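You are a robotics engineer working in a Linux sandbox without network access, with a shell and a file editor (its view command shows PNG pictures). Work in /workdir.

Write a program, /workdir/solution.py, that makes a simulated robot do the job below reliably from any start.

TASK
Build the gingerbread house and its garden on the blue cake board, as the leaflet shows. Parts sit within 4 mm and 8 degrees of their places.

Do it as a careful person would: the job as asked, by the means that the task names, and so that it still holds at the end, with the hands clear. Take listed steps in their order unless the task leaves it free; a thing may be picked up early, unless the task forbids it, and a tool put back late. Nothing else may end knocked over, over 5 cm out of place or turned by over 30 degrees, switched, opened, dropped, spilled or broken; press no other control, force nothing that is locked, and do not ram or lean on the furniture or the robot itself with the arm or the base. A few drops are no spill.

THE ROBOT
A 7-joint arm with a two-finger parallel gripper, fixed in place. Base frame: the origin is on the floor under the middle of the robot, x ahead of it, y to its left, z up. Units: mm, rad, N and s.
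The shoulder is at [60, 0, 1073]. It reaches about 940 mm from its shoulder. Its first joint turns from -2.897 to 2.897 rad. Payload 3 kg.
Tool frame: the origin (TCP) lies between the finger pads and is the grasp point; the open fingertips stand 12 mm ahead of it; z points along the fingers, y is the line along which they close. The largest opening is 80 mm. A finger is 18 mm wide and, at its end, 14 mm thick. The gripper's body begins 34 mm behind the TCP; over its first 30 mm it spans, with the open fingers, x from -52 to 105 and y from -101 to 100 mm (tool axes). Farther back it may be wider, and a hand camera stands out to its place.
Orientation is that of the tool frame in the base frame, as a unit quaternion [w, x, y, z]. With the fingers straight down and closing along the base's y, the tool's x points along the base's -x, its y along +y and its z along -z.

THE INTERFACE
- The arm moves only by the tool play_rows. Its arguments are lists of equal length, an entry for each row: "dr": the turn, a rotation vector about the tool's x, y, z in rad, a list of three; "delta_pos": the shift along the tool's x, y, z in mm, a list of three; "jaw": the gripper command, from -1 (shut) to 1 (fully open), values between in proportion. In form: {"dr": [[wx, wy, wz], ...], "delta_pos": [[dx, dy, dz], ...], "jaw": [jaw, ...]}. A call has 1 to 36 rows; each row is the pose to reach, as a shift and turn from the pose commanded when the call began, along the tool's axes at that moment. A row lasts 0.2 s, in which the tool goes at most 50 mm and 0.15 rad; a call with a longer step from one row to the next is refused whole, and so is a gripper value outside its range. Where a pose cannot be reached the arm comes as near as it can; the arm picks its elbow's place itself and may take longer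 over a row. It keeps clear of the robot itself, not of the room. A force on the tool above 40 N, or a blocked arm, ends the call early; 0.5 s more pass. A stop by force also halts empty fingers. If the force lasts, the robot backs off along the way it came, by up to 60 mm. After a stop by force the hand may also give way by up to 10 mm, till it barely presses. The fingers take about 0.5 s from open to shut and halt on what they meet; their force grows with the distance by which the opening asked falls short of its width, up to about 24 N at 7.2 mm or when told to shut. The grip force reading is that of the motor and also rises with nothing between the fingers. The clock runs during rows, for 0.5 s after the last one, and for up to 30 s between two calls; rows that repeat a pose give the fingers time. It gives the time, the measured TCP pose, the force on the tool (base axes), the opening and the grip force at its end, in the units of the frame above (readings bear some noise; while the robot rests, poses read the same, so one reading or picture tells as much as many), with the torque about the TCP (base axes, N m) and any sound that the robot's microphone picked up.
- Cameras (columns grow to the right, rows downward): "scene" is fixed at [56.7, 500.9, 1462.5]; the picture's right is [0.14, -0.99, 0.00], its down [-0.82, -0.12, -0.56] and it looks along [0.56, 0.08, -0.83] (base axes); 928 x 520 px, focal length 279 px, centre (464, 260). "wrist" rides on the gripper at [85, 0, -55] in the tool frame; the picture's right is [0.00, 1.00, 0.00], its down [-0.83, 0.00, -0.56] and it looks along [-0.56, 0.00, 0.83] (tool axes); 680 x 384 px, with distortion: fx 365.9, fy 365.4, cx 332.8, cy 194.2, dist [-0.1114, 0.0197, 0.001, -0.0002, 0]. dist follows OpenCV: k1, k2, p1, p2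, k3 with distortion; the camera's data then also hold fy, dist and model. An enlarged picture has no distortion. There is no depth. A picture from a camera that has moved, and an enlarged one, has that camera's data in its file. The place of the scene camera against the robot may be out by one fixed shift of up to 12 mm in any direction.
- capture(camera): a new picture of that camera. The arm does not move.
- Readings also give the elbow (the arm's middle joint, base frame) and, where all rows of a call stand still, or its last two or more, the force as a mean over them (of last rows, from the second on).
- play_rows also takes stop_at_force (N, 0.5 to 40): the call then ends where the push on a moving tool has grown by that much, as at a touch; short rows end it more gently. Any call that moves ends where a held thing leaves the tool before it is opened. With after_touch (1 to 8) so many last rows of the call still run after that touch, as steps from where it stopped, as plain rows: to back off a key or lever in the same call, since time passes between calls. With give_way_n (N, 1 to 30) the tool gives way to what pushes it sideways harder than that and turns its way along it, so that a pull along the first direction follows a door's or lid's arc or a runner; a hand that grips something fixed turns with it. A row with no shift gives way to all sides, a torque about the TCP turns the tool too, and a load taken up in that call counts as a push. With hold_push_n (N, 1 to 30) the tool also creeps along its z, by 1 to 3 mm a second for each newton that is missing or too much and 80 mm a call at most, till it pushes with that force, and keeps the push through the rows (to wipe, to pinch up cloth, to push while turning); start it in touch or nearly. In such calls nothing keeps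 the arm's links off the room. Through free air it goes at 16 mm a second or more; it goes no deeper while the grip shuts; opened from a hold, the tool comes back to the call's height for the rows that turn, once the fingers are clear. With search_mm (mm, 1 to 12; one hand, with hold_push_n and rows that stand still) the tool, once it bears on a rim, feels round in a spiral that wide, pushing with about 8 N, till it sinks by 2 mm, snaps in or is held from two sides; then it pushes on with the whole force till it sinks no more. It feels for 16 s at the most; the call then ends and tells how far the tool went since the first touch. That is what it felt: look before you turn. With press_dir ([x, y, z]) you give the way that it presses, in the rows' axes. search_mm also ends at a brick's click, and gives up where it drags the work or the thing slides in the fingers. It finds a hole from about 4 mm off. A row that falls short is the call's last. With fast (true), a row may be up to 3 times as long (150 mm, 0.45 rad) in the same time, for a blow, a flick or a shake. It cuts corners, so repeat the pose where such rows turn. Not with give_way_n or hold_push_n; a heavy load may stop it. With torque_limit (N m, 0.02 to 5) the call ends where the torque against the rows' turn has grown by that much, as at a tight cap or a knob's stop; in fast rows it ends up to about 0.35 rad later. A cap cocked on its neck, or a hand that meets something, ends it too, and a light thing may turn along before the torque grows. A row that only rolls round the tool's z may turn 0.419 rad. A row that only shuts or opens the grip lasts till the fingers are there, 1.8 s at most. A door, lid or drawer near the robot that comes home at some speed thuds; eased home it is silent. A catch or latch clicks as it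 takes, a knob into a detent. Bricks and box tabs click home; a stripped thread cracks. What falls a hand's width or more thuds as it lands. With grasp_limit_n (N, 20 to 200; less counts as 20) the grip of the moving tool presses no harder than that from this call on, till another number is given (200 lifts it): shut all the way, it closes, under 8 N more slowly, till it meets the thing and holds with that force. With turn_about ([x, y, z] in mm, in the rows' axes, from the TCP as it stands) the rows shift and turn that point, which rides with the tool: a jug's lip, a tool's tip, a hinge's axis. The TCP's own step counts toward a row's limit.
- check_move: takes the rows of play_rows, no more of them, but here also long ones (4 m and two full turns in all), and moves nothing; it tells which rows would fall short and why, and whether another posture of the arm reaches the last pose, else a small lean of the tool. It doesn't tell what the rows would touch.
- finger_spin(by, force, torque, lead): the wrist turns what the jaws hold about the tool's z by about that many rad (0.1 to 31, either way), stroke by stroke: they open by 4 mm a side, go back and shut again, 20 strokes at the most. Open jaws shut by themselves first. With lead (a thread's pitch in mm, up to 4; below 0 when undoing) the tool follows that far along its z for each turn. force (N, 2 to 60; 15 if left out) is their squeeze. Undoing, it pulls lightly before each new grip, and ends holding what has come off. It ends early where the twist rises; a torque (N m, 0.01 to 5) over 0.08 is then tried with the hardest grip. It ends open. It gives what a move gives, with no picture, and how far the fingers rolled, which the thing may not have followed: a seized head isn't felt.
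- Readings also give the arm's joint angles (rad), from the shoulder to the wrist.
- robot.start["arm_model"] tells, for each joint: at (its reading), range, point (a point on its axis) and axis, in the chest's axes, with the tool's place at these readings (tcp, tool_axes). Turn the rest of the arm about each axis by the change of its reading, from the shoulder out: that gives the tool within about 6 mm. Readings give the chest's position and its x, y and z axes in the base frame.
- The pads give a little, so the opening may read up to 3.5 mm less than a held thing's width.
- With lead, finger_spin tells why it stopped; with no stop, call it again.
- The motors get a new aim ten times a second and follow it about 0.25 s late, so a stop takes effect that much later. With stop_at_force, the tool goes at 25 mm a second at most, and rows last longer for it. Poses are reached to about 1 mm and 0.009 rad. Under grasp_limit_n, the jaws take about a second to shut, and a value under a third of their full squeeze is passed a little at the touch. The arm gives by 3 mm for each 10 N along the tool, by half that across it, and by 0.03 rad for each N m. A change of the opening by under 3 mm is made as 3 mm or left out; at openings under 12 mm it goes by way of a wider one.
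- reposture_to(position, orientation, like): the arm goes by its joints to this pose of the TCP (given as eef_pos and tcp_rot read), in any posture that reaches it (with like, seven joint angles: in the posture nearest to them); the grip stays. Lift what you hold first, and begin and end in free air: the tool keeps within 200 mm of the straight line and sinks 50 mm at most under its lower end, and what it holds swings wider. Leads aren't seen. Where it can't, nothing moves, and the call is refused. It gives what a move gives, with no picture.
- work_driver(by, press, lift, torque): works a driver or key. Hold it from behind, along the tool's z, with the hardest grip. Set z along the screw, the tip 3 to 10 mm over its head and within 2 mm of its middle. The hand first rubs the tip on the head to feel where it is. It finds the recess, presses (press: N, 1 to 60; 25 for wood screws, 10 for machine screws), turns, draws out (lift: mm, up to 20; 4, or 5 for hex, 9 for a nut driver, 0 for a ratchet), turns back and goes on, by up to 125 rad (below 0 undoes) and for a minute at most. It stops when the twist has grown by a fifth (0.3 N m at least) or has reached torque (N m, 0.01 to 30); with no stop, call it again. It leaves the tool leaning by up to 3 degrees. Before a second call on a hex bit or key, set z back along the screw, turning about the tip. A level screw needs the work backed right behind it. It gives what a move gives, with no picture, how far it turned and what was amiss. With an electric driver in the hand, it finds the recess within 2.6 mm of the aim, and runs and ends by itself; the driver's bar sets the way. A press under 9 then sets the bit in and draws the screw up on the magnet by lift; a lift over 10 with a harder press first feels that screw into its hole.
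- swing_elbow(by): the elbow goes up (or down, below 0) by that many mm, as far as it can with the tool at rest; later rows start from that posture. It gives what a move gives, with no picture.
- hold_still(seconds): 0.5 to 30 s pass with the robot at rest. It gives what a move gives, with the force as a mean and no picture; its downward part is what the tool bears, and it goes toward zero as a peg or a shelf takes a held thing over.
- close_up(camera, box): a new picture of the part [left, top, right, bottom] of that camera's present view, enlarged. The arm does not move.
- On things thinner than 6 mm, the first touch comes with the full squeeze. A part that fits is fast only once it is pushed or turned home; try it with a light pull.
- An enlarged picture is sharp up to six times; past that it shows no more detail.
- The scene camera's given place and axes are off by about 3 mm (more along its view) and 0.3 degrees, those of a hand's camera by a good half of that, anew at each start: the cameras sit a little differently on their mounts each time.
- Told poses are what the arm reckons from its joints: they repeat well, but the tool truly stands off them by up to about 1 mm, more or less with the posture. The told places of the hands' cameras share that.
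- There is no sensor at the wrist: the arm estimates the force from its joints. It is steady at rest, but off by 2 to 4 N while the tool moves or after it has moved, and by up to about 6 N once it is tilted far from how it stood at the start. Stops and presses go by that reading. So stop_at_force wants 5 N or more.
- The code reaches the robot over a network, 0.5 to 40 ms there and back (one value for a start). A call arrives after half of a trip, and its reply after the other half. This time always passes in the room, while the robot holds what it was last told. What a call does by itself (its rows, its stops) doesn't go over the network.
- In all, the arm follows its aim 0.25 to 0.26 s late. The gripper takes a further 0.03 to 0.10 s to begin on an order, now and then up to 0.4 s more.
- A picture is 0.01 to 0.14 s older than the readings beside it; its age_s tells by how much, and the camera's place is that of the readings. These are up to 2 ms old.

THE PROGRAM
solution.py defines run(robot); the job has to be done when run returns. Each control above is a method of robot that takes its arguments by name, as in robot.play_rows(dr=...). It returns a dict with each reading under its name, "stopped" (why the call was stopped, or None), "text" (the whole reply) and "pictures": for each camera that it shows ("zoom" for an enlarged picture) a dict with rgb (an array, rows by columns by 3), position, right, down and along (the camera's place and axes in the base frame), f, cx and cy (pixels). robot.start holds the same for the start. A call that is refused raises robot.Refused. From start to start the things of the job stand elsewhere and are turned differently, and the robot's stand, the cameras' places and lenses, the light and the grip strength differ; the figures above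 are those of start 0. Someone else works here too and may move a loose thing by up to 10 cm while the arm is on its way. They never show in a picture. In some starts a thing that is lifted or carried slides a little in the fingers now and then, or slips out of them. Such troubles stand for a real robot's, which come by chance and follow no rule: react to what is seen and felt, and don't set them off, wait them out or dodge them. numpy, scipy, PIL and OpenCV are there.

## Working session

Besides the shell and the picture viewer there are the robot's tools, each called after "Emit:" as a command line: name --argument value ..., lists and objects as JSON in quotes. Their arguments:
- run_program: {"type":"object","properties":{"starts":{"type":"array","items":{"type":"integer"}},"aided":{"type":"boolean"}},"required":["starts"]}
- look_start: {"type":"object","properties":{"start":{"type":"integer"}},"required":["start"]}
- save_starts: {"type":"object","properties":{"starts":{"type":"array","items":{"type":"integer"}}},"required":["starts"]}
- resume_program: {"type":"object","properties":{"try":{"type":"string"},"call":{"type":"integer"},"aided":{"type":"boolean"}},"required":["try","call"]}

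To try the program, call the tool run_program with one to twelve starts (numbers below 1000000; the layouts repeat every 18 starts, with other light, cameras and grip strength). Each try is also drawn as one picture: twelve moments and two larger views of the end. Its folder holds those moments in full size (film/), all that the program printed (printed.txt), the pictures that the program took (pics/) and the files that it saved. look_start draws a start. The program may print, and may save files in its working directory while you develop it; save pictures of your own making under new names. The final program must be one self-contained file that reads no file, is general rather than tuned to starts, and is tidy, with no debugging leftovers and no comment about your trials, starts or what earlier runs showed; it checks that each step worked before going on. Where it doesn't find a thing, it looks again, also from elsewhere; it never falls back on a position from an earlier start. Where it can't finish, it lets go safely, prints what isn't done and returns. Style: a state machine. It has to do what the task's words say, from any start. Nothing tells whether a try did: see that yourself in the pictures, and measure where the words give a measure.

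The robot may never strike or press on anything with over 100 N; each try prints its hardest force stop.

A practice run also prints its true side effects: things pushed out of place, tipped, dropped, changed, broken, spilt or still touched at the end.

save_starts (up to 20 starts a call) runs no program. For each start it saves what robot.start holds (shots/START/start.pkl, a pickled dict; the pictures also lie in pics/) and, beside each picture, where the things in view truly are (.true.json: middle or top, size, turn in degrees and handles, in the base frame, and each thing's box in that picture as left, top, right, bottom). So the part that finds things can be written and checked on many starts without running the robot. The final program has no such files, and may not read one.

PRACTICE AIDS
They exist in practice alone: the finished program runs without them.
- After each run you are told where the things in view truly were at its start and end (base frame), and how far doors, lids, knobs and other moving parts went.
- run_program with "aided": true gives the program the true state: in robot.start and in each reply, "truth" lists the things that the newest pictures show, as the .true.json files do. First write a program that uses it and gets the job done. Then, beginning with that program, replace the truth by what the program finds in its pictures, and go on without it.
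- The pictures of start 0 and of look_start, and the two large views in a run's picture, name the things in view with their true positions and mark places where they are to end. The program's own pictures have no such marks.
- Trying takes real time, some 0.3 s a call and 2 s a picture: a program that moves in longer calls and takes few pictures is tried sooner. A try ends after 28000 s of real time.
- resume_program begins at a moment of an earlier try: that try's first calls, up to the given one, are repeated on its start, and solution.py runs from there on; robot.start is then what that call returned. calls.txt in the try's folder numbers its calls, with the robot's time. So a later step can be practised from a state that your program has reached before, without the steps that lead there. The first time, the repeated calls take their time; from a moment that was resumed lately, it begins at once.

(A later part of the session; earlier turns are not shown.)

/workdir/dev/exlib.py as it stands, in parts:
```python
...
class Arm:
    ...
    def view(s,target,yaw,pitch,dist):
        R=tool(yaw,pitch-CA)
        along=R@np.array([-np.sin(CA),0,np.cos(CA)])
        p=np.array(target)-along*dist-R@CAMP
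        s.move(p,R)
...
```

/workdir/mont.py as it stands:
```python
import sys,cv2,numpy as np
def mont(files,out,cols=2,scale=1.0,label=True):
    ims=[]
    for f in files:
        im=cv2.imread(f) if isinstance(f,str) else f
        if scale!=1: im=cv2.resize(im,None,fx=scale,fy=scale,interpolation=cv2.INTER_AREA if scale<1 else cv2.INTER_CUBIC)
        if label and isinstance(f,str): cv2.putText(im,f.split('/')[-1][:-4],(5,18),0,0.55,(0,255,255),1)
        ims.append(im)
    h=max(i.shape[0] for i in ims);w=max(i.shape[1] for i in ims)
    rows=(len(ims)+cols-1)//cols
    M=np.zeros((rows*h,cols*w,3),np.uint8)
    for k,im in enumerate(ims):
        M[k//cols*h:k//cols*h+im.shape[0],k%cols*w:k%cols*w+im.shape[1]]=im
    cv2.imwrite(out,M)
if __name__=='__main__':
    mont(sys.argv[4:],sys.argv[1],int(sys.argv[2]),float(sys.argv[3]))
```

View /workdir/m.png

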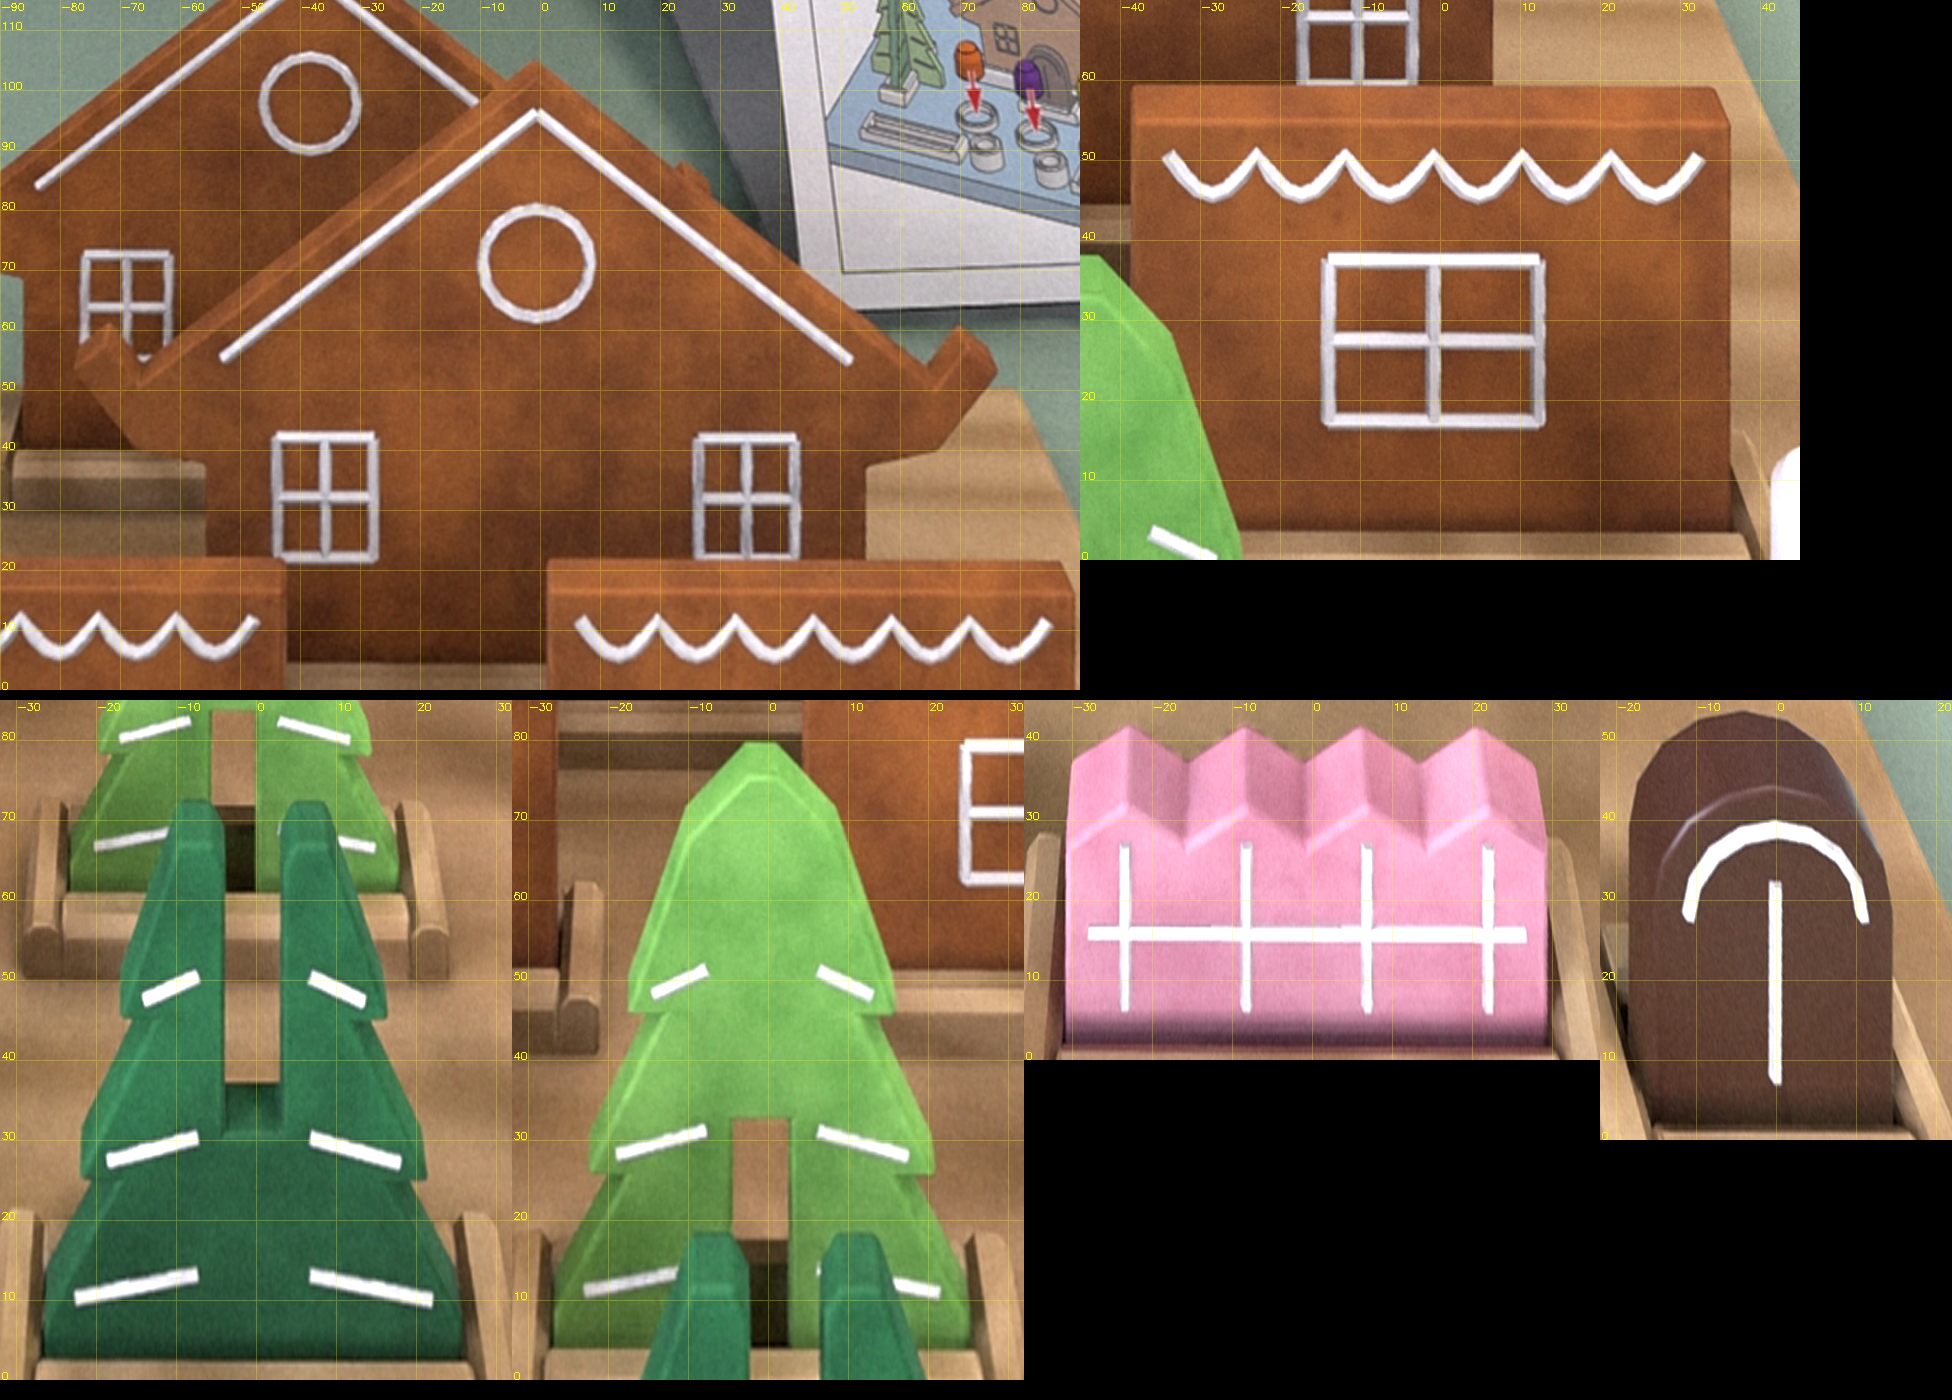

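```bash
mkdir -p /workdir/src; cd /workdir; cat > src/a_geometry.py <<'E'
"""Builds the gingerbread house and its garden on the cake board, in the leaflet's order.

Every thing is known by its shape, and found by fitting that shape to the pictures of
the hand's camera. Lengths are in mm and angles in rad; a pose is a 4 x 4 matrix.
"""
import itertools

import cv2
import numpy as np
from scipy.optimize import least_squares
from scipy.spatial.transform import Rotation

# ---------------------------------------------------------------------------- geometry

X, Y, Z = np.eye(3)
rad = np.radians


def pose(position=(0, 0, 0), turn=(0, 0, 0)):
    """The pose with this position and this rotation vector or matrix."""
    T = np.eye(4)
    turn = np.asarray(turn, float)
    T[:3, :3] = turn if turn.ndim == 2 else Rotation.from_rotvec(turn).as_matrix()
    T[:3, 3] = position
    return T


def turned(axis, angle):
    return pose(turn=np.multiply(axis, angle))


def inverse(T):
    return pose(-T[:3, :3].T @ T[:3, 3], T[:3, :3].T)


def apply(T, points):
    return np.asarray(points, float) @ T[:3, :3].T + T[:3, 3]


def shifted(T, shift):
    """The pose T moved along the base's axes."""
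    return pose(shift) @ T


def twist(T):
    return np.r_[T[:3, 3], Rotation.from_matrix(T[:3, :3]).as_rotvec()]


def gap(A, B):
    """The distance and the angle between two poses."""
    step = twist(inverse(A) @ B)
    return np.linalg.norm(step[:3]), np.linalg.norm(step[3:])


def between(A, B, share):
    step = twist(inverse(A) @ B) * share
    return A @ pose(step[:3], step[3:])


def heading(vector):
    return np.arctan2(vector[1], vector[0])


def wrapped(angle):
    return (angle + np.pi) % (2 * np.pi) - np.pi


def unit(vectors):
    return vectors / np.maximum(np.linalg.norm(vectors, axis=-1, keepdims=True), 1e-9)


class Solid:
    """A convex solid of one material, spanned by two rings with equally many corners."""

    def __init__(self, first, second, material):
        first, second = np.asarray(first, float), np.asarray(second, float)
        self.material = material
        self.corners = np.vstack([first, second])
        first_next, second_next = np.roll(first, -1, 0), np.roll(second, -1, 0)
        normals = unit(np.vstack([np.cross(second_next - first, second - first_next),
                                  np.cross(first, first_next).sum(0),
                                  np.cross(second, second_next).sum(0)]))
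        anchors = np.vstack([first, first[0], second[0]])
        normals *= np.sign(((anchors - self.corners.mean(0)) * normals).sum(1))[:, None]
        self.planes = np.c_[normals, (normals * anchors).sum(1)]
        sides, caps = normals[:-2], np.repeat(normals[-2:, None], len(first), 1)
        # An edge is its two ends and the normals of the two faces that meet in it.
        self.edges = np.vstack([np.stack([first, first_next, sides, caps[0]], 1),
                                np.stack([second, second_next, sides, caps[1]], 1),
                                np.stack([first, second, sides, np.roll(sides, 1, 0)], 1)])


def slab(outline, y0, y1, material):
    """A convex outline in x and z, drawn out along y."""
    return Solid([(x, y0, z) for x, z in outline], [(x, y1, z) for x, z in outline], material)


def block(x0, x1, y0, y1, z0, z1, material):
    return slab([(x0, z0), (x1, z0), (x1, z1), (x0, z1)], y0, y1, material)


def mirrored(outline):
    return [(-x, z) for x, z in outline]


def symmetric(half):
    """The whole outline of a right half that is given from the bottom up."""
    return list(half) + [(-x, z) for x, z in half[::-1] if x]


def lathed(profile, material, sides=16):
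    """A convex body of revolution from its (radius, z) profile."""
    angles = np.arange(sides) * 2 * np.pi / sides
    rings = [np.c_[r * np.cos(angles), r * np.sin(angles), np.full(sides, z)] for r, z in profile]
    return [Solid(a, b, material) for a, b in zip(rings, rings[1:])]


def bead(start, end, height, chamfer):
    """The cross-section of a rail: upright sides under a chamfered top."""
    inset, drop = chamfer
    return [(start, 0), (end, 0), (end, height - drop), (end - inset, height),
            (start + inset, height), (start, height - drop)]


def rail(x0, x1, y0, y1, height, chamfer, material):
    """A straight rail that runs along the longer side of its footprint."""
    if y1 - y0 > x1 - x0:
        return slab(bead(x0, x1, height, chamfer), y0, y1, material)
    section = bead(y0, y1, height, chamfer)
    return Solid([(x0, y, z) for y, z in section], [(x1, y, z) for y, z in section], material)


def socket(x, y, half_x, half_y, width, height, chamfer, material):
    """Four rails round a rectangular opening."""
    return ([rail(x - half_x, x + half_x, y0, y0 + width, height, chamfer, material)
             for y0 in (y - half_y - width, y + half_y)]
            + [rail(x0, x0 + width, y - half_y - width, y + half_y + width, height, chamfer, material)
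               for x0 in (x - half_x - width, x + half_x)])


def collar(x, y, inner, outer, height, chamfer, material, sides=16):
    """A rail bent into a ring."""
    section = bead(inner, outer, height, chamfer)
    cuts = [[(x + r * np.cos(a), y + r * np.sin(a), z) for r, z in section]
            for a in np.linspace(0, 2 * np.pi, sides + 1)]
    return [Solid(a, b, material) for a, b in zip(cuts, cuts[1:])]


def piping(strokes, half_thickness):
    """Icing lines on both faces of a flat part: the ends and the face's normal of each piece."""
    return [[(a[0], side * half_thickness, a[1]), (b[0], side * half_thickness, b[1]), side * Y]
            for side in (-1, 1) for stroke in strokes for a, b in zip(stroke, stroke[1:])]


def arc(x, z, radius, start, end, pieces):
    return [(x + radius * np.cos(a), z + radius * np.sin(a)) for a in np.linspace(start, end, pieces + 1)]


def window(x, z, half_x, half_z):
    return ([[(x - half_x, z + k * half_z), (x + half_x, z + k * half_z)] for k in (-1, 0, 1)]
            + [[(x + k * half_x, z - half_z), (x + k * half_x, z + half_z)] for k in (-1, 0, 1)])


class Shape:
    """A union of convex solids, with the icing lines that are drawn on it."""

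    def __init__(self, solids, lines=()):
        self.planes = np.tile([0.0, 0.0, 0.0, 1e6], (len(solids), max(len(s.planes) for s in solids), 1))
        for planes, solid in zip(self.planes, solids):
            planes[:len(solid.planes)] = solid.planes
        self.centres = np.array([(s.corners.min(0) + s.corners.max(0)) / 2 for s in solids])
        self.radii = np.array([np.linalg.norm(s.corners - c, axis=1).max() for s, c in zip(solids, self.centres)])
        self.materials = np.array([s.material for s in solids])
        self.edges = np.vstack([s.edges for s in solids])
        self.lines = np.array(lines, float).reshape(-1, 3, 3)
        self.corners = np.vstack([s.corners for s in solids])
        self.centre = (self.corners.min(0) + self.corners.max(0)) / 2
        self.radius = np.linalg.norm(self.corners - self.centre, axis=1).max()

    def meet(self, origin, rays):
        """Where unit rays from one origin enter the solids: ray, distance, material, normal."""
        offsets = self.centres - origin
        ray, solid = np.nonzero((offsets ** 2).sum(1) - (rays @ offsets.T) ** 2 < self.radii ** 2)
        room = (self.planes[..., 3] - self.planes[..., :3] @ origin)[solid]
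        rate = np.einsum('ijk,ik->ij', self.planes[solid, :, :3], rays[ray]) + 1e-12
        reach = room / rate
        entries = np.where(rate < 0, reach, -np.inf)
        face = entries.argmax(1)
        entry = entries[np.arange(len(face)), face]
        hit = (entry > 0) & (entry < np.where(rate > 0, reach, np.inf).min(1))
        return ray[hit], entry[hit], self.materials[solid[hit]], self.planes[solid[hit], face[hit], :3]


class Body:
    """A shape at a pose."""

    def __init__(self, shape, T=None):
        self.shape, self.T = shape, T

    @property
    def centre(self):
        return apply(self.T, self.shape.centre)


def cast(bodies, origin, rays):
    """What each unit ray meets first: distance, index of the body, material and normal."""
    depth, owner = np.full(len(rays), np.inf), np.full(len(rays), -1)
    material, normal = np.full(len(rays), -1), np.zeros((len(rays), 3))
    for index, body in enumerate(bodies):
        offset = body.centre - origin
        near = np.flatnonzero(offset @ offset - (rays @ offset) ** 2 < body.shape.radius ** 2)
        if not len(near):
            continue
        R = body.T[:3, :3]
        ray, entry, stuff, facing = body.shape.meet((origin - body.T[:3, 3]) @ R, rays[near] @ R)
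        order = np.argsort(-entry)
        order = order[entry[order] < depth[near[ray[order]]]]
        ray = near[ray[order]]
        depth[ray], owner[ray], material[ray], normal[ray] = entry[order], index, stuff[order], facing[order] @ R.T
    return depth, owner, material, normal

E
cat > dev/models.py <<'E'
import sys; sys.path[:0]=['/workdir/src']
from a_geometry import *
(WHITE,BLUE,GINGER,WOOD,DARK_GREEN,PALE_GREEN,PINK,CHOCOLATE,RED,YELLOW,PURPLE,ORANGE,CLOTH,CREAM,BLACK,STEEL)=range(16)
BP=dict(hx=145,hy=115,th=10,w=6,ci=2,cd=2.5,H=16,hyc=37.5,ox=55.5,oy=45,ix=47.5,iy=37,
        dy=-24.3,dx=15.8,dg=4,dh=12,tx=108,ty=-27,tg=3.5,tl=26.7,tgap=4.2,tH=12,fx=78,fy=-94,fl=31,fg=4,fH=12,
        sx=25,sy=-94,si=6.6,so=11.7,sH=18,sci=1.7,scd=2.,gx=46,gy=-54,gy0=-58,gi=10.7,go=14.8,gH=7,gci=1.4,gcd=1.5)
def board(P):
    P=type('P',(),P); ch=(P.ci,P.cd); w=P.w; S=[block(-P.hx,P.hx,-P.hy,P.hy,-P.th,0,BLUE)]
    for s in (-1,1):
        a,b=sorted((P.hyc+s*P.oy,P.hyc+s*(P.oy+w))); S.append(rail(-P.ox-w,P.ox+w,a,b,P.H,ch,WHITE))
        a,b=sorted((s*P.ox,s*(P.ox+w))); S.append(rail(a,b,P.hyc-P.oy,P.hyc+P.oy,P.H,ch,WHITE))
        a,b=sorted((P.hyc+s*P.iy,P.hyc+s*(P.iy-w))); S.append(rail(-P.ix,P.ix,a,b,P.H,ch,WHITE))
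        a,b=sorted((s*P.ix,s*(P.ix-w))); S.append(rail(a,b,P.hyc-P.iy+w,P.hyc+P.iy-w,P.H,ch,WHITE))
        for t in (-1,1):
            a,b=sorted((P.ty+t*P.tl,P.ty+t*(P.tl+w))); S.append(rail(s*P.tx-P.tg-w,s*P.tx+P.tg+w,a,b,P.tH,ch,WHITE))
            a,b=sorted((P.ty+t*P.tl,P.ty+t*P.tgap))
            for x0 in (s*P.tx-P.tg-w,s*P.tx+P.tg): S.append(rail(x0,x0+w,a,b,P.tH,ch,WHITE))
        S+=socket(s*P.fx,P.fy,P.fl,P.fg,w,P.fH,ch,WHITE)
        S+=collar(s*P.sx,P.sy,P.si,P.so,P.sH,(P.sci,P.scd),WHITE)
        S+=collar(s*P.gx,P.gy,P.gi,P.go,P.gH,(P.gci,P.gcd),WHITE)
    S+=collar(0,P.gy0,P.gi,P.go,P.gH,(P.gci,P.gcd),WHITE)
    S+=socket(0,P.dy,P.dx,P.dg,w,P.dh,ch,WHITE)
    return Shape(S)
GP=dict(b=55,z1=40,x2=67,z2=42.5,x3=77,z3=55.5,x4=71,z4=60,x5=65,z5=53.5,H=105,lx=52.5,lz=58,lH=99,cz=74,cr=9,wx=35,wz=35,whx=8,whz=10,lift=4.0)
def gable(P):
    P=type('P',(),P)
    hook=[(P.x2,P.z2),(P.x3,P.z3),(P.x4,P.z4),(P.x5,P.z5)]
    S=[block(-P.b,P.b,-3.5,3.5,0,P.z1,GINGER),slab(symmetric([(P.b,P.z1),(P.x2,P.z2),(P.x5,P.z5),(0,P.H)]),-3.5,3.5,GINGER),slab(hook,-3.5,3.5,GINGER),slab(mirrored(hook),-3.5,3.5,GINGER)]
    return Shape(S,piping([[(-P.lx,P.lz),(0,P.lH),(P.lx,P.lz)],arc(0,P.cz,P.cr,0,2*np.pi,12)]+window(-P.wx,P.wz,P.whx,P.whz)+window(P.wx,P.wz,P.whx,P.whz),P.lift))
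WP=dict(b=37,H=58,wz=30,whx=13,whz=10,lift=4.0)
def wall(P):
    P=type('P',(),P)
    return Shape([block(-P.b,P.b,-3.5,3.5,0,P.H,GINGER)],piping(window(0,P.wz,P.whx,P.whz),P.lift))
TP=dict(b=26,z0=9,x1=18.5,z1=28,x2=21.5,x3=13,z3=48,x4=16.5,x5=9,z5=70,g=3.5,gz=34,xt=2,zt=78,lift=3.5,la=7,lb1=22,lb2=18,lb3=14,lz1=16,lz2=33,lz3=53,ld=3)
def tree_lines(P):
    return piping([[(s*P.la,z),(s*b,z-P.ld)] for s in (-1,1) for b,z in ((P.lb1,P.lz1),(P.lb2,P.lz2),(P.lb3,P.lz3))],P.lift)
def dark(P):
    P=type('P',(),P); xg=P.x2+(P.x3-P.x2)*(P.gz-P.z1)/(P.z3-P.z1)
    O=[symmetric([(P.b,0),(P.b,P.z0),(P.x1,P.z1)]),symmetric([(P.x2,P.z1),(xg,P.gz)])]
    for o in ([(P.g,P.gz),(xg,P.gz),(P.x3,P.z3),(P.g,P.z3)],[(P.g,P.z3),(P.x4,P.z3),(P.x5,P.z5),(P.g,P.z5)]): O+=[o,mirrored(o)]
    return Shape([slab(o,-3,3,DARK_GREEN) for o in O],tree_lines(P))
def pale(P):
    P=type('P',(),P); xg=P.x2+(P.x3-P.x2)*(P.gz-P.z1)/(P.z3-P.z1)
    O=[symmetric([(xg,P.gz),(P.x3,P.z3)]),symmetric([(P.x4,P.z3),(P.x5,P.z5),(P.xt,P.zt)])]
    for o in ([(P.g,0),(P.b,0),(P.b,P.z0),(P.x1,P.z1),(P.g,P.z1)],[(P.g,P.z1),(P.x2,P.z1),(xg,P.gz),(P.g,P.gz)]): O+=[o,mirrored(o)]
    return Shape([slab(o,-3,3,PALE_GREEN) for o in O],tree_lines(P))
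FP=dict(b=30,z0=29,H=34,lz=18.5,lx=27,l0=9,l1=29,lift=4.0)
def fence(P):
    P=type('P',(),P); q=P.b/4; xs=[-3*q,-q,q,3*q]
    return Shape([slab([(x-q,0),(x+q,0),(x+q,P.z0),(x,P.H),(x-q,P.z0)],-3.5,3.5,PINK) for x in xs],piping([[(-P.lx,P.lz),(P.lx,P.lz)]]+[[(x,P.l0),(x,P.l1)] for x in xs],P.lift))
DP=dict(b=15,z0=32,lr=11,lz=31,l0=10,l1=35,lift=4.0)
def door(P):
    P=type('P',(),P)
    return Shape([slab([(-P.b,0),(P.b,0)]+arc(0,P.z0,P.b,0,np.pi,8),-3.5,3.5,CHOCOLATE)],piping([arc(0,P.lz,P.lr,0,np.pi,6),[(0,P.l0),(0,P.l1)]],P.lift))
SP=dict(r=6,H=56)
def stick(P): return Shape(lathed([(P['r'],0),(P['r'],P['H'])],WHITE))
RP=dict(hx=41.5,hy=60,t=6,dx=6,da=13,db=13,dz=24,ca=14.5,cb=14.5,H=27)
def roof(P):
    P=type('P',(),P)
    return Shape([block(-P.hx,P.hx,-P.hy,P.hy,0,P.t,GINGER),block(P.dx-P.da,P.dx+P.da,-P.db,P.db,P.t,P.dz,GINGER),block(P.dx-P.ca,P.dx+P.ca,-P.cb,P.cb,P.dz,P.H,WHITE)])
UP=dict(r0=9.5,r1=9.5,z1=10,r2=8,z2=16,r3=4.5,z3=20)
def gum(P,m):
    P=type('P',(),P); return Shape(lathed([(P.r0,0),(P.r1,P.z1),(P.r2,P.z2),(P.r3,P.z3)],m))
E
cat > src/c_vision.py <<'E'
# ------------------------------------------------------------------------------ vision

def tones(rgb):
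    """Log brightness and two log colour ratios; shade changes only the first."""
    logs = np.log(np.asarray(rgb, np.float32) + 6)
    return logs @ np.float32([[1 / 3, 1, 0.5], [1 / 3, 0, -1], [1 / 3, -1, 0.5]])


class View:
    """A picture without distortion, and the pose of the camera that took it."""

    def __init__(self, picture, correction=np.eye(4), cast_of_light=(0, 0, 0)):
        axes = Rotation.from_matrix(np.c_[picture['right'], picture['down'], picture['along']])
        self.told = pose(picture['position'], axes.as_matrix())
        self.T = self.told @ correction
        self.focal = np.array([picture['f'], picture['f'] * picture.get('aspect', 1)])
        self.middle = np.array([picture['cx'], picture['cy']])
        self.rgb = picture['rgb']
        self.size = np.array(self.rgb.shape[1::-1])
        self.tones = tones(cv2.GaussianBlur(self.rgb.astype(np.float32), (0, 0), 0.8)) - np.float32(cast_of_light)

    @property
    def origin(self):
        return self.T[:3, 3]

    def project(self, points):
        """The pixels of points of the base frame, and their depths."""
        local = (points - self.origin) @ self.T[:3, :3]
        depth = np.maximum(local[..., 2], 1e-3)
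        return self.middle + self.focal * local[..., :2] / depth[..., None], depth

    def rays(self, pixels):
        flat = (pixels - self.middle) / self.focal
        return unit(np.c_[flat, np.ones(len(flat))]) @ self.T[:3, :3].T

    def on_level(self, pixels, height):
        """The points at this height that the pixels show."""
        rays = self.rays(np.atleast_2d(pixels))
        return self.origin + rays * ((height - self.origin[2]) / np.minimum(rays[:, 2], -1e-3))[:, None]

    def holds(self, pixels, margin=0):
        return ((pixels > margin) & (pixels < self.size - margin)).all(-1)

    def sample(self, pixels):
        grid = np.float32(pixels - 0.5)
        return cv2.remap(self.tones, grid[..., 0], grid[..., 1], cv2.INTER_LINEAR, borderMode=cv2.BORDER_REPLICATE)


def likeness(seen, material):
    """How well tones agree with the colour of a material, from 0 to 1."""
    usual = TONES[material]
    strength = np.linalg.norm(usual[..., 1:], axis=-1)
    way = unit(usual[..., 1:] + 1e-6)
    off = seen[..., 1:] - usual[..., 1:]
    along = (off * way).sum(-1) / (0.13 + 0.25 * strength)
    across = (off[..., 0] * way[..., 1] - off[..., 1] * way[..., 0]) / (0.11 + 0.06 * strength)
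    return np.exp(-0.5 * (along ** 2 + across ** 2))


def along_pieces(pieces, spacing):
    """Points at about equal spacing on straight pieces: the piece and the share of its length."""
    lengths = np.linalg.norm(pieces[:, 1] - pieces[:, 0], axis=1)
    marks = np.arange(spacing / 2, lengths.sum(), spacing)
    ends = np.cumsum(lengths)
    piece = np.searchsorted(ends, marks)
    margin = np.minimum(0.5, 0.8 / lengths[piece])
    return piece, np.clip(1 - (ends[piece] - marks) / lengths[piece], margin, 1 - margin)


class Marks:
    """The points of a body's edges and icing lines that a view should show, each with the
    places across it at which the picture does show such an edge or line."""

    CHOICES = 5

    def __init__(self, view, body, others, reach, count=700):
        self.view = view
        shape, bodies = body.shape, [body] + [other for other in others if other is not body]
        eye = apply(inverse(body.T), view.origin)
        facing = np.einsum('ijk,ik->ij', shape.edges[:, 2:], unit(eye - shape.edges[:, 0]))
        sharp = (shape.edges[:, 2] * shape.edges[:, 3]).sum(1) < 0.6
        grounded = (shape.edges[:, :2, 2] == 0).all(1)
        edges = np.flatnonzero((facing.max(1) > 0) & ((facing.min(1) <= 0) | sharp | grounded))
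        lines = np.flatnonzero((shape.lines[:, 2] * unit(eye - shape.lines[:, 0])).sum(1) > 0.3)
        self.source = np.r_[edges, len(shape.edges) + lines]
        pieces = np.vstack([shape.edges[edges, :2], shape.lines[lines, :2]])
        total = np.linalg.norm(pieces[:, 1] - pieces[:, 0], axis=1).sum()
        piece, share = along_pieces(pieces, max(0.7, total / (2.5 * count)))
        course = pieces[piece, 1] - pieces[piece, 0]
        points = pieces[piece, 0] + share[:, None] * course
        pixels, depth = view.project(apply(body.T, points))
        tangents = view.project(apply(body.T, points + 0.1 * unit(course)))[0] - pixels
        scale = depth / view.focal[0]
        kept = np.flatnonzero(view.holds(pixels, 5) & (np.linalg.norm(tangents, axis=1) * scale > 0.015))
        normals = unit(tangents[kept]) @ np.array([[0, 1], [-1, 0]])
        aside = normals * (0.35 / scale[kept])[:, None]
        spots = np.vstack([pixels[kept], pixels[kept] - aside, pixels[kept] + aside])
        met, owner, material, normal = (a.reshape(3, len(kept), *a.shape[1:])
                                        for a in cast(bodies, view.origin, view.rays(spots)))
        distance = np.linalg.norm(points[kept] - eye, axis=1)
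        is_line = piece[kept] >= len(edges)
        differ = material[1] != material[2]
        folded = ((normal[1] * normal[2]).sum(1) < 0.6) | (np.abs(np.minimum(met[1], 1e4) - np.minimum(met[2], 1e4)) > 6)
        own = (owner[1:] == 0).any(0) & (met[1:].max(0) > distance - 3)
        shown = (met[0] > distance - 0.4) & np.where(is_line, (owner == 0).all(0), own & (differ | folded))
        kept, normals = kept[shown], normals[shown]
        self.source, self.share = self.source[piece[kept]], share[kept]
        self.points, self.pixels, self.normals, self.scale = points[kept], pixels[kept], normals, scale[kept]
        self.is_line, self.sides = is_line[shown], material[1:, shown]
        self.own_side = (owner[1:] == 0)[:, shown]
        self.weights = np.where(self.is_line | differ[shown], 1.0, 0.25)
        self.offsets, self.qualities = self._candidates(reach)

    def __len__(self):
        return len(self.points)

    def _candidates(self, reach):
        """For each point, the best offsets along its normal in mm, and their qualities."""
        if not len(self):
            return np.zeros((2, 0, self.CHOICES))
        stride = np.maximum(0.8, 0.12 / self.scale)
        half = int(np.clip(reach / np.median(stride * self.scale), 4, 90))
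        steps = np.arange(-half - 12, half + 13)
        pixels = self.pixels[:, None] + self.normals[:, None] * (stride[:, None] * steps)[..., None]
        tangents = self.normals[:, None, ::-1] * [1.5, -1.5]
        profile = sum(self.view.sample(pixels + k * tangents) for k in (-1, 0, 1)) / 3
        rows, inner = np.arange(len(self))[:, None], np.arange(11, len(steps) - 11)[None]

        def at(shift):
            return profile[rows, inner + shift]

        before, after = (at(-2) + at(-3) + at(-4)) / 3, (at(2) + at(3) + at(4)) / 3
        weigh = np.float32([0.5, 1, 1])
        step = (after - before) * weigh
        height = np.linalg.norm(step, axis=-1)
        first, second = self.sides[0][:, None], self.sides[1][:, None]
        expected = (TONES[second] - TONES[first]) * weigh
        extent = np.linalg.norm(expected, axis=-1)
        known = (first != second) & (self.sides.min(0) >= 0)[:, None]
        agreement = np.clip((unit(step) * unit(expected)).sum(-1), 0, 1) ** 2
        as_expected = known * agreement * np.clip(height / np.maximum(0.5 * extent, 0.08), 0, 1)
        inside = np.where(self.own_side[0][:, None], likeness(before, first), 0) \
            + np.where(self.own_side[1][:, None], likeness(after, second), 0)
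        inside = np.sqrt(inside / np.maximum(self.own_side.sum(0), 1)[:, None])
        outside = np.where(self.own_side[0][:, None], likeness(after, first), likeness(before, second))
        anyhow = np.where(first == second, np.clip(height / 0.08, 0, 1) * np.sqrt(outside),
                          np.clip(height / 0.25, 0, 1) * (1 - 0.8 * outside) * np.where(known, 0.5, 0.9))
        quality = inside * np.maximum(as_expected, anyhow)
        slope = np.linalg.norm((at(1) + at(2) - at(-1) - at(-2)) * np.where(known, unit(expected).transpose(2, 0, 1) ** 2 + 0.3, 1)
                               .transpose(1, 2, 0) * weigh, axis=-1)

        width = np.clip(np.round(1.7 / (stride * self.scale)), 2, 11).astype(int)[:, None]
        core = (at(0) + at(width // 3) + at(-(width // 3)) + at(width // 2) + at(-(width // 2)))[..., 0] / 5
        flanks = at(width), at(-width)
        ridge = core - np.maximum(flanks[0][..., 0], flanks[1][..., 0])
        icing = np.clip(ridge / np.where(first == PINK, 0.08, 0.3), 0, 1) \
            * np.sqrt(np.maximum(likeness(flanks[0], first), likeness(flanks[1], first)))
        quality = np.where(self.is_line[:, None], icing, quality)
        slope = np.where(self.is_line[:, None], core - (flanks[0] + flanks[1])[..., 0] / 2, slope)

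        left, middle, right = slope[:, :-2], slope[:, 1:-1], slope[:, 2:]
        peaks = (middle >= left) & (middle > right) & self.view.holds(pixels[:, 12:-12], 3)
        quality = quality[:, 1:-1] * peaks
        places = steps[12:-12] + np.clip(0.5 * (right - left) / np.maximum(2 * middle - left - right, 1e-6), -1, 1)
        best = np.argsort(-quality, axis=1)[:, :self.CHOICES]
        return places[rows, best] * (stride * self.scale)[:, None], quality[rows, best]

    def rates(self, T, pivot):
        """How far each point moves across its edge for a small twist of the body about the pivot."""
        points = apply(T, self.points)
        local = apply(inverse(self.view.T), points)
        across = np.c_[self.normals, -(self.normals * local[:, :2]).sum(1) / local[:, 2]]
        across = across @ self.view.T[:3, :3].T @ pivot[:3, :3]
        return np.c_[across, np.cross(apply(inverse(pivot), points), across)]

E
cat > dev/tonesdef.py <<'E'
TONES = np.array([[5.1,0,0],[4.6,-0.6,0],[4.0,1.15,0.05],[4.5,0.65,-0.05],[4.0,-0.5,-0.6],[4.5,0.4,-0.6],[4.9,0.25,0.3],[3.8,0.3,0.1],[3.7,1.0,0.55],
 [4.6,1.5,-0.6],[4.1,-0.35,0.7],[4.4,1.55,0.1],[4.7,0.0,-0.17],[5.0,0.1,0],[3.5,0,0],[4.8,0,0],[4.6,0,0]],np.float32)
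E
cat > dev/shapefit.py <<'E'
import sys,pickle; sys.path[:0]=['/workdir','/workdir/dev']
from models import *
from mont import mont
exec(open('/workdir/dev/tonesdef.py').read()); exec(open('/workdir/src/c_vision.py').read())
TABLE=Body(Shape([block(-600,1500,-600,1500,730,740,CLOTH)]),np.eye(4))
def draw(view,marks,res=None,s=1):
    im=cv2.resize(np.clip(view.rgb[:,:,::-1]*1.2,0,255).astype(np.uint8),None,fx=s,fy=s)
    for k,m in enumerate(marks):
        for i,p in enumerate(m.pixels):
            good=(m.qualities[i]*(np.abs(m.offsets[i])<0.6)).max()>0.3
            cv2.circle(im,tuple(np.round((p*s-0.5)*16).astype(int)),14,((0,255,0) if m.weights[i]>.5 else (255,255,0)) if good else (0,0,255),-1,cv2.LINE_AA,4)
    return im
def pts(shape,m):
    pc=np.vstack([shape.edges[:,:2],shape.lines[:,:2]])[m.source]
    return pc[:,0]+m.share[:,None]*(pc[:,1]-pc[:,0])
def bundle(pics,groups,make,P,free,Ts,dofs,others,corr,fitcam,sigmas,viewsig=(0.4,0.001),verbose=True,psig=1.5,count=700):
    """pics: list of pictures; groups: pose-group id per picture; Ts: list of body poses sharing the shape"""
    G=sorted(set(groups)); gv=np.zeros((len(G),6)); P=dict(P); P0=dict(P); corr=corr.copy(); Ts=[T.copy() for T in Ts]
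    views=[View(p) for p in pics]; dofs=np.array(dofs,float); fd=np.flatnonzero(dofs)
    for sg in sigmas:
        shape=make(P); bodies=[Body(shape,T) for T in Ts]; rowsJ=[];rowsr=[];W=[];M=[]
        shapes=[make({**P,k:P[k]+1e-3}) for k in free]
        n=len(free)+len(Ts)*len(fd)+6+6*len(G); o1=len(free); o2=o1+len(Ts)*len(fd); offs=[];qs=[]
        for v,g in zip(views,groups):
            gi=G.index(g); v.T=v.told@corr@pose(gv[gi,:3],gv[gi,3:]); ms=[]
            for bi,b in enumerate(bodies):
                m=Marks(v,b,bodies+others,max(3*sg,1.5),count)
                if not len(m): continue
                ms.append(m); J=np.zeros((len(m),n)); rb=m.rates(b.T,b.T)
                for k,s2 in enumerate(shapes): J[:,k]=((pts(s2,m)-m.points)/1e-3*rb[:,:3]).sum(1)
                J[:,o1+bi*len(fd):o1+(bi+1)*len(fd)]=rb[:,fd]
                rc=-m.rates(b.T,v.T); J[:,o2:o2+6]=rc; J[:,o2+6+6*gi:o2+12+6*gi]=rc
                rowsJ.append(J); offs.append(m.offsets); qs.append(m.qualities*m.weights[:,None])
            M.append(ms)
        J=np.vstack(rowsJ); offs=np.vstack(offs); qs=np.vstack(qs)
        ps=np.r_[np.full(o1,psig),np.tile(dofs[fd],len(Ts)),np.array([3,3,3,.006,.006,.006])*(1 if fitcam else 1e-5),np.tile([viewsig[0]]*3+[viewsig[1]]*3,len(G))]
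        cur=np.r_[[P[k]-P0[k] for k in free],np.zeros(o2-o1),twist(corr)*fitcam,gv.ravel()]
        d=np.zeros(n)
        for it in range(6):
            r=offs-(J@d)[:,None]; l=qs*np.exp(-0.5*(r/sg)**2); k=l.argmax(1); ii=np.arange(len(k)); w=l[ii,k]/(max(sg,0.4)**2*4)
            d=np.linalg.solve(J.T@(J*w[:,None])+np.diag(1/ps**2),J.T@(w*offs[ii,k])-cur/ps**2)
        for i,kk in enumerate(free): P[kk]+=d[i]
        for bi in range(len(Ts)):
            t=np.zeros(6); t[fd]=d[o1+bi*len(fd):o1+(bi+1)*len(fd)]; Ts[bi]=Ts[bi]@pose(t[:3],t[3:])
        corr=corr@pose(d[o2:o2+3],d[o2+3:o2+6]); gv+=d[o2+6:].reshape(-1,6)
        rr=r[ii,k][l[ii,k]>0.15]
        if verbose: print('sg',sg,'n',len(k),'inl',len(rr),'rms %.3f'%rr.std())
    return P,Ts,corr,gv,views,M
def rp(P): return {k:round(float(v),2) for k,v in P.items()}
def rT(T): t=twist(T); return np.r_[np.round(t[:3],2),np.round(np.degrees(t[3:]),2)].tolist()
E
cat > /tmp/a.py <<'E'
import sys; sys.path[:0]=['/workdir/dev']
from shapefit import *
import time
L=pickle.load(open('runs/003_start4/log.pkl','rb'))
idx=[i for i,p in enumerate(L) if 'dist' not in p]
pics=[L[i] for i in idx]; groups=[i//6 for i in idx]
T=pose((397,374,750),(0,0,rad(-44)))
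t=time.time()
P,Ts,corr,gv,views,M=bundle(pics,groups,board,BP,[],[T],[3,3,1e-3,0,0,.02],[TABLE],np.eye(4),1,[2.5,1.5,1])
print(rT(Ts[0]),rT(corr),time.time()-t)
P,Ts,corr,gv,views,M=bundle(pics,groups,board,BP,[k for k in BP if k not in('hx','hy')],Ts,[3,3,1e-3,0,0,.02],[TABLE],corr,1,[1.2,1,.8,.6,.4,.3,.3,.25],count=1500)
print(rp(P),rT(Ts[0]),rT(corr)); print(np.round(gv*[1,1,1,57,57,57],2))
mont([draw(views[i],M[i],s=1.4) for i in (0,2,6,7,11,14)],'m.png',2)
pickle.dump(corr,open('/tmp/corr4.pkl','wb'))
E
python3 /tmp/a.py
```

```text
sg 2.5 n 11702 inl 10089 rms 0.917
sg 1.5 n 11631 inl 9664 rms 0.830
sg 1 n 11666 inl 9038 rms 0.686
[398.13, 374.95, 750.0, 0.0, 0.0, -44.16] [-0.86, -1.21, 1.97, -0.28, -0.02, 0.11] 1.7789521217346191
sg 1.2 n 25099 inl 21181 rms 0.391
sg 1 n 25336 inl 21680 rms 0.345
sg 0.8 n 25946 inl 22129 rms 0.332
sg 0.6 n 25371 inl 21135 rms 0.300
sg 0.4 n 30456 inl 18180 rms 0.237
sg 0.3 n 30217 inl 16784 rms 0.198
sg 0.3 n 30613 inl 16776 rms 0.198
sg 0.25 n 30265 inl 15722 rms 0.172
{'hx': 145.0, 'hy': 115.0, 'th': 10.0, 'w': 6.32, 'ci': 1.41, 'cd': 2.09, 'H': 12.05, 'hyc': 40.28, 'ox': 55.63, 'oy': 45.58, 'ix': 48.08, 'iy': 38.04, 'dy': -21.71, 'dx': 15.75, 'dg': 3.73, 'dh': 8.9, 'tx': 107.72, 'ty': -25.18, 'tg': 3.25, 'tl': 26.82, 'tgap': 4.59, 'tH': 9.91, 'fx': 78.46, 'fy': -92.56, 'fl': 30.8, 'fg': 3.76, 'fH': 9.04, 'sx': 24.12, 'sy': -92.6, 'si': 6.36, 'so': 11.74, 'sH': 15.68, 'sci': 2.6, 'scd': 2.94, 'gx': 46.27, 'gy': -52.37, 'gy0': -56.39, 'gi': 10.8, 'go': 15.2, 'gH': 6.09, 'gci': 1.23, 'gcd': 1.5} [396.38, 373.13, 750.0, 0.0, 0.0, -43.91] [-0.42, -1.82, 0.97, -0.28, -0.09, -0.17]
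[[ 0.13  1.14  0.69 -0.11  0.02  0.01]
 [-0.03 -0.58 -0.32  0.03  0.01  0.03]
 [-0.24 -0.19  0.04  0.08 -0.02 -0.02]
 [-0.14 -0.1  -0.1  -0.01 -0.04 -0.05]
 [ 0.27 -0.3  -0.29  0.    0.03  0.02]]
```

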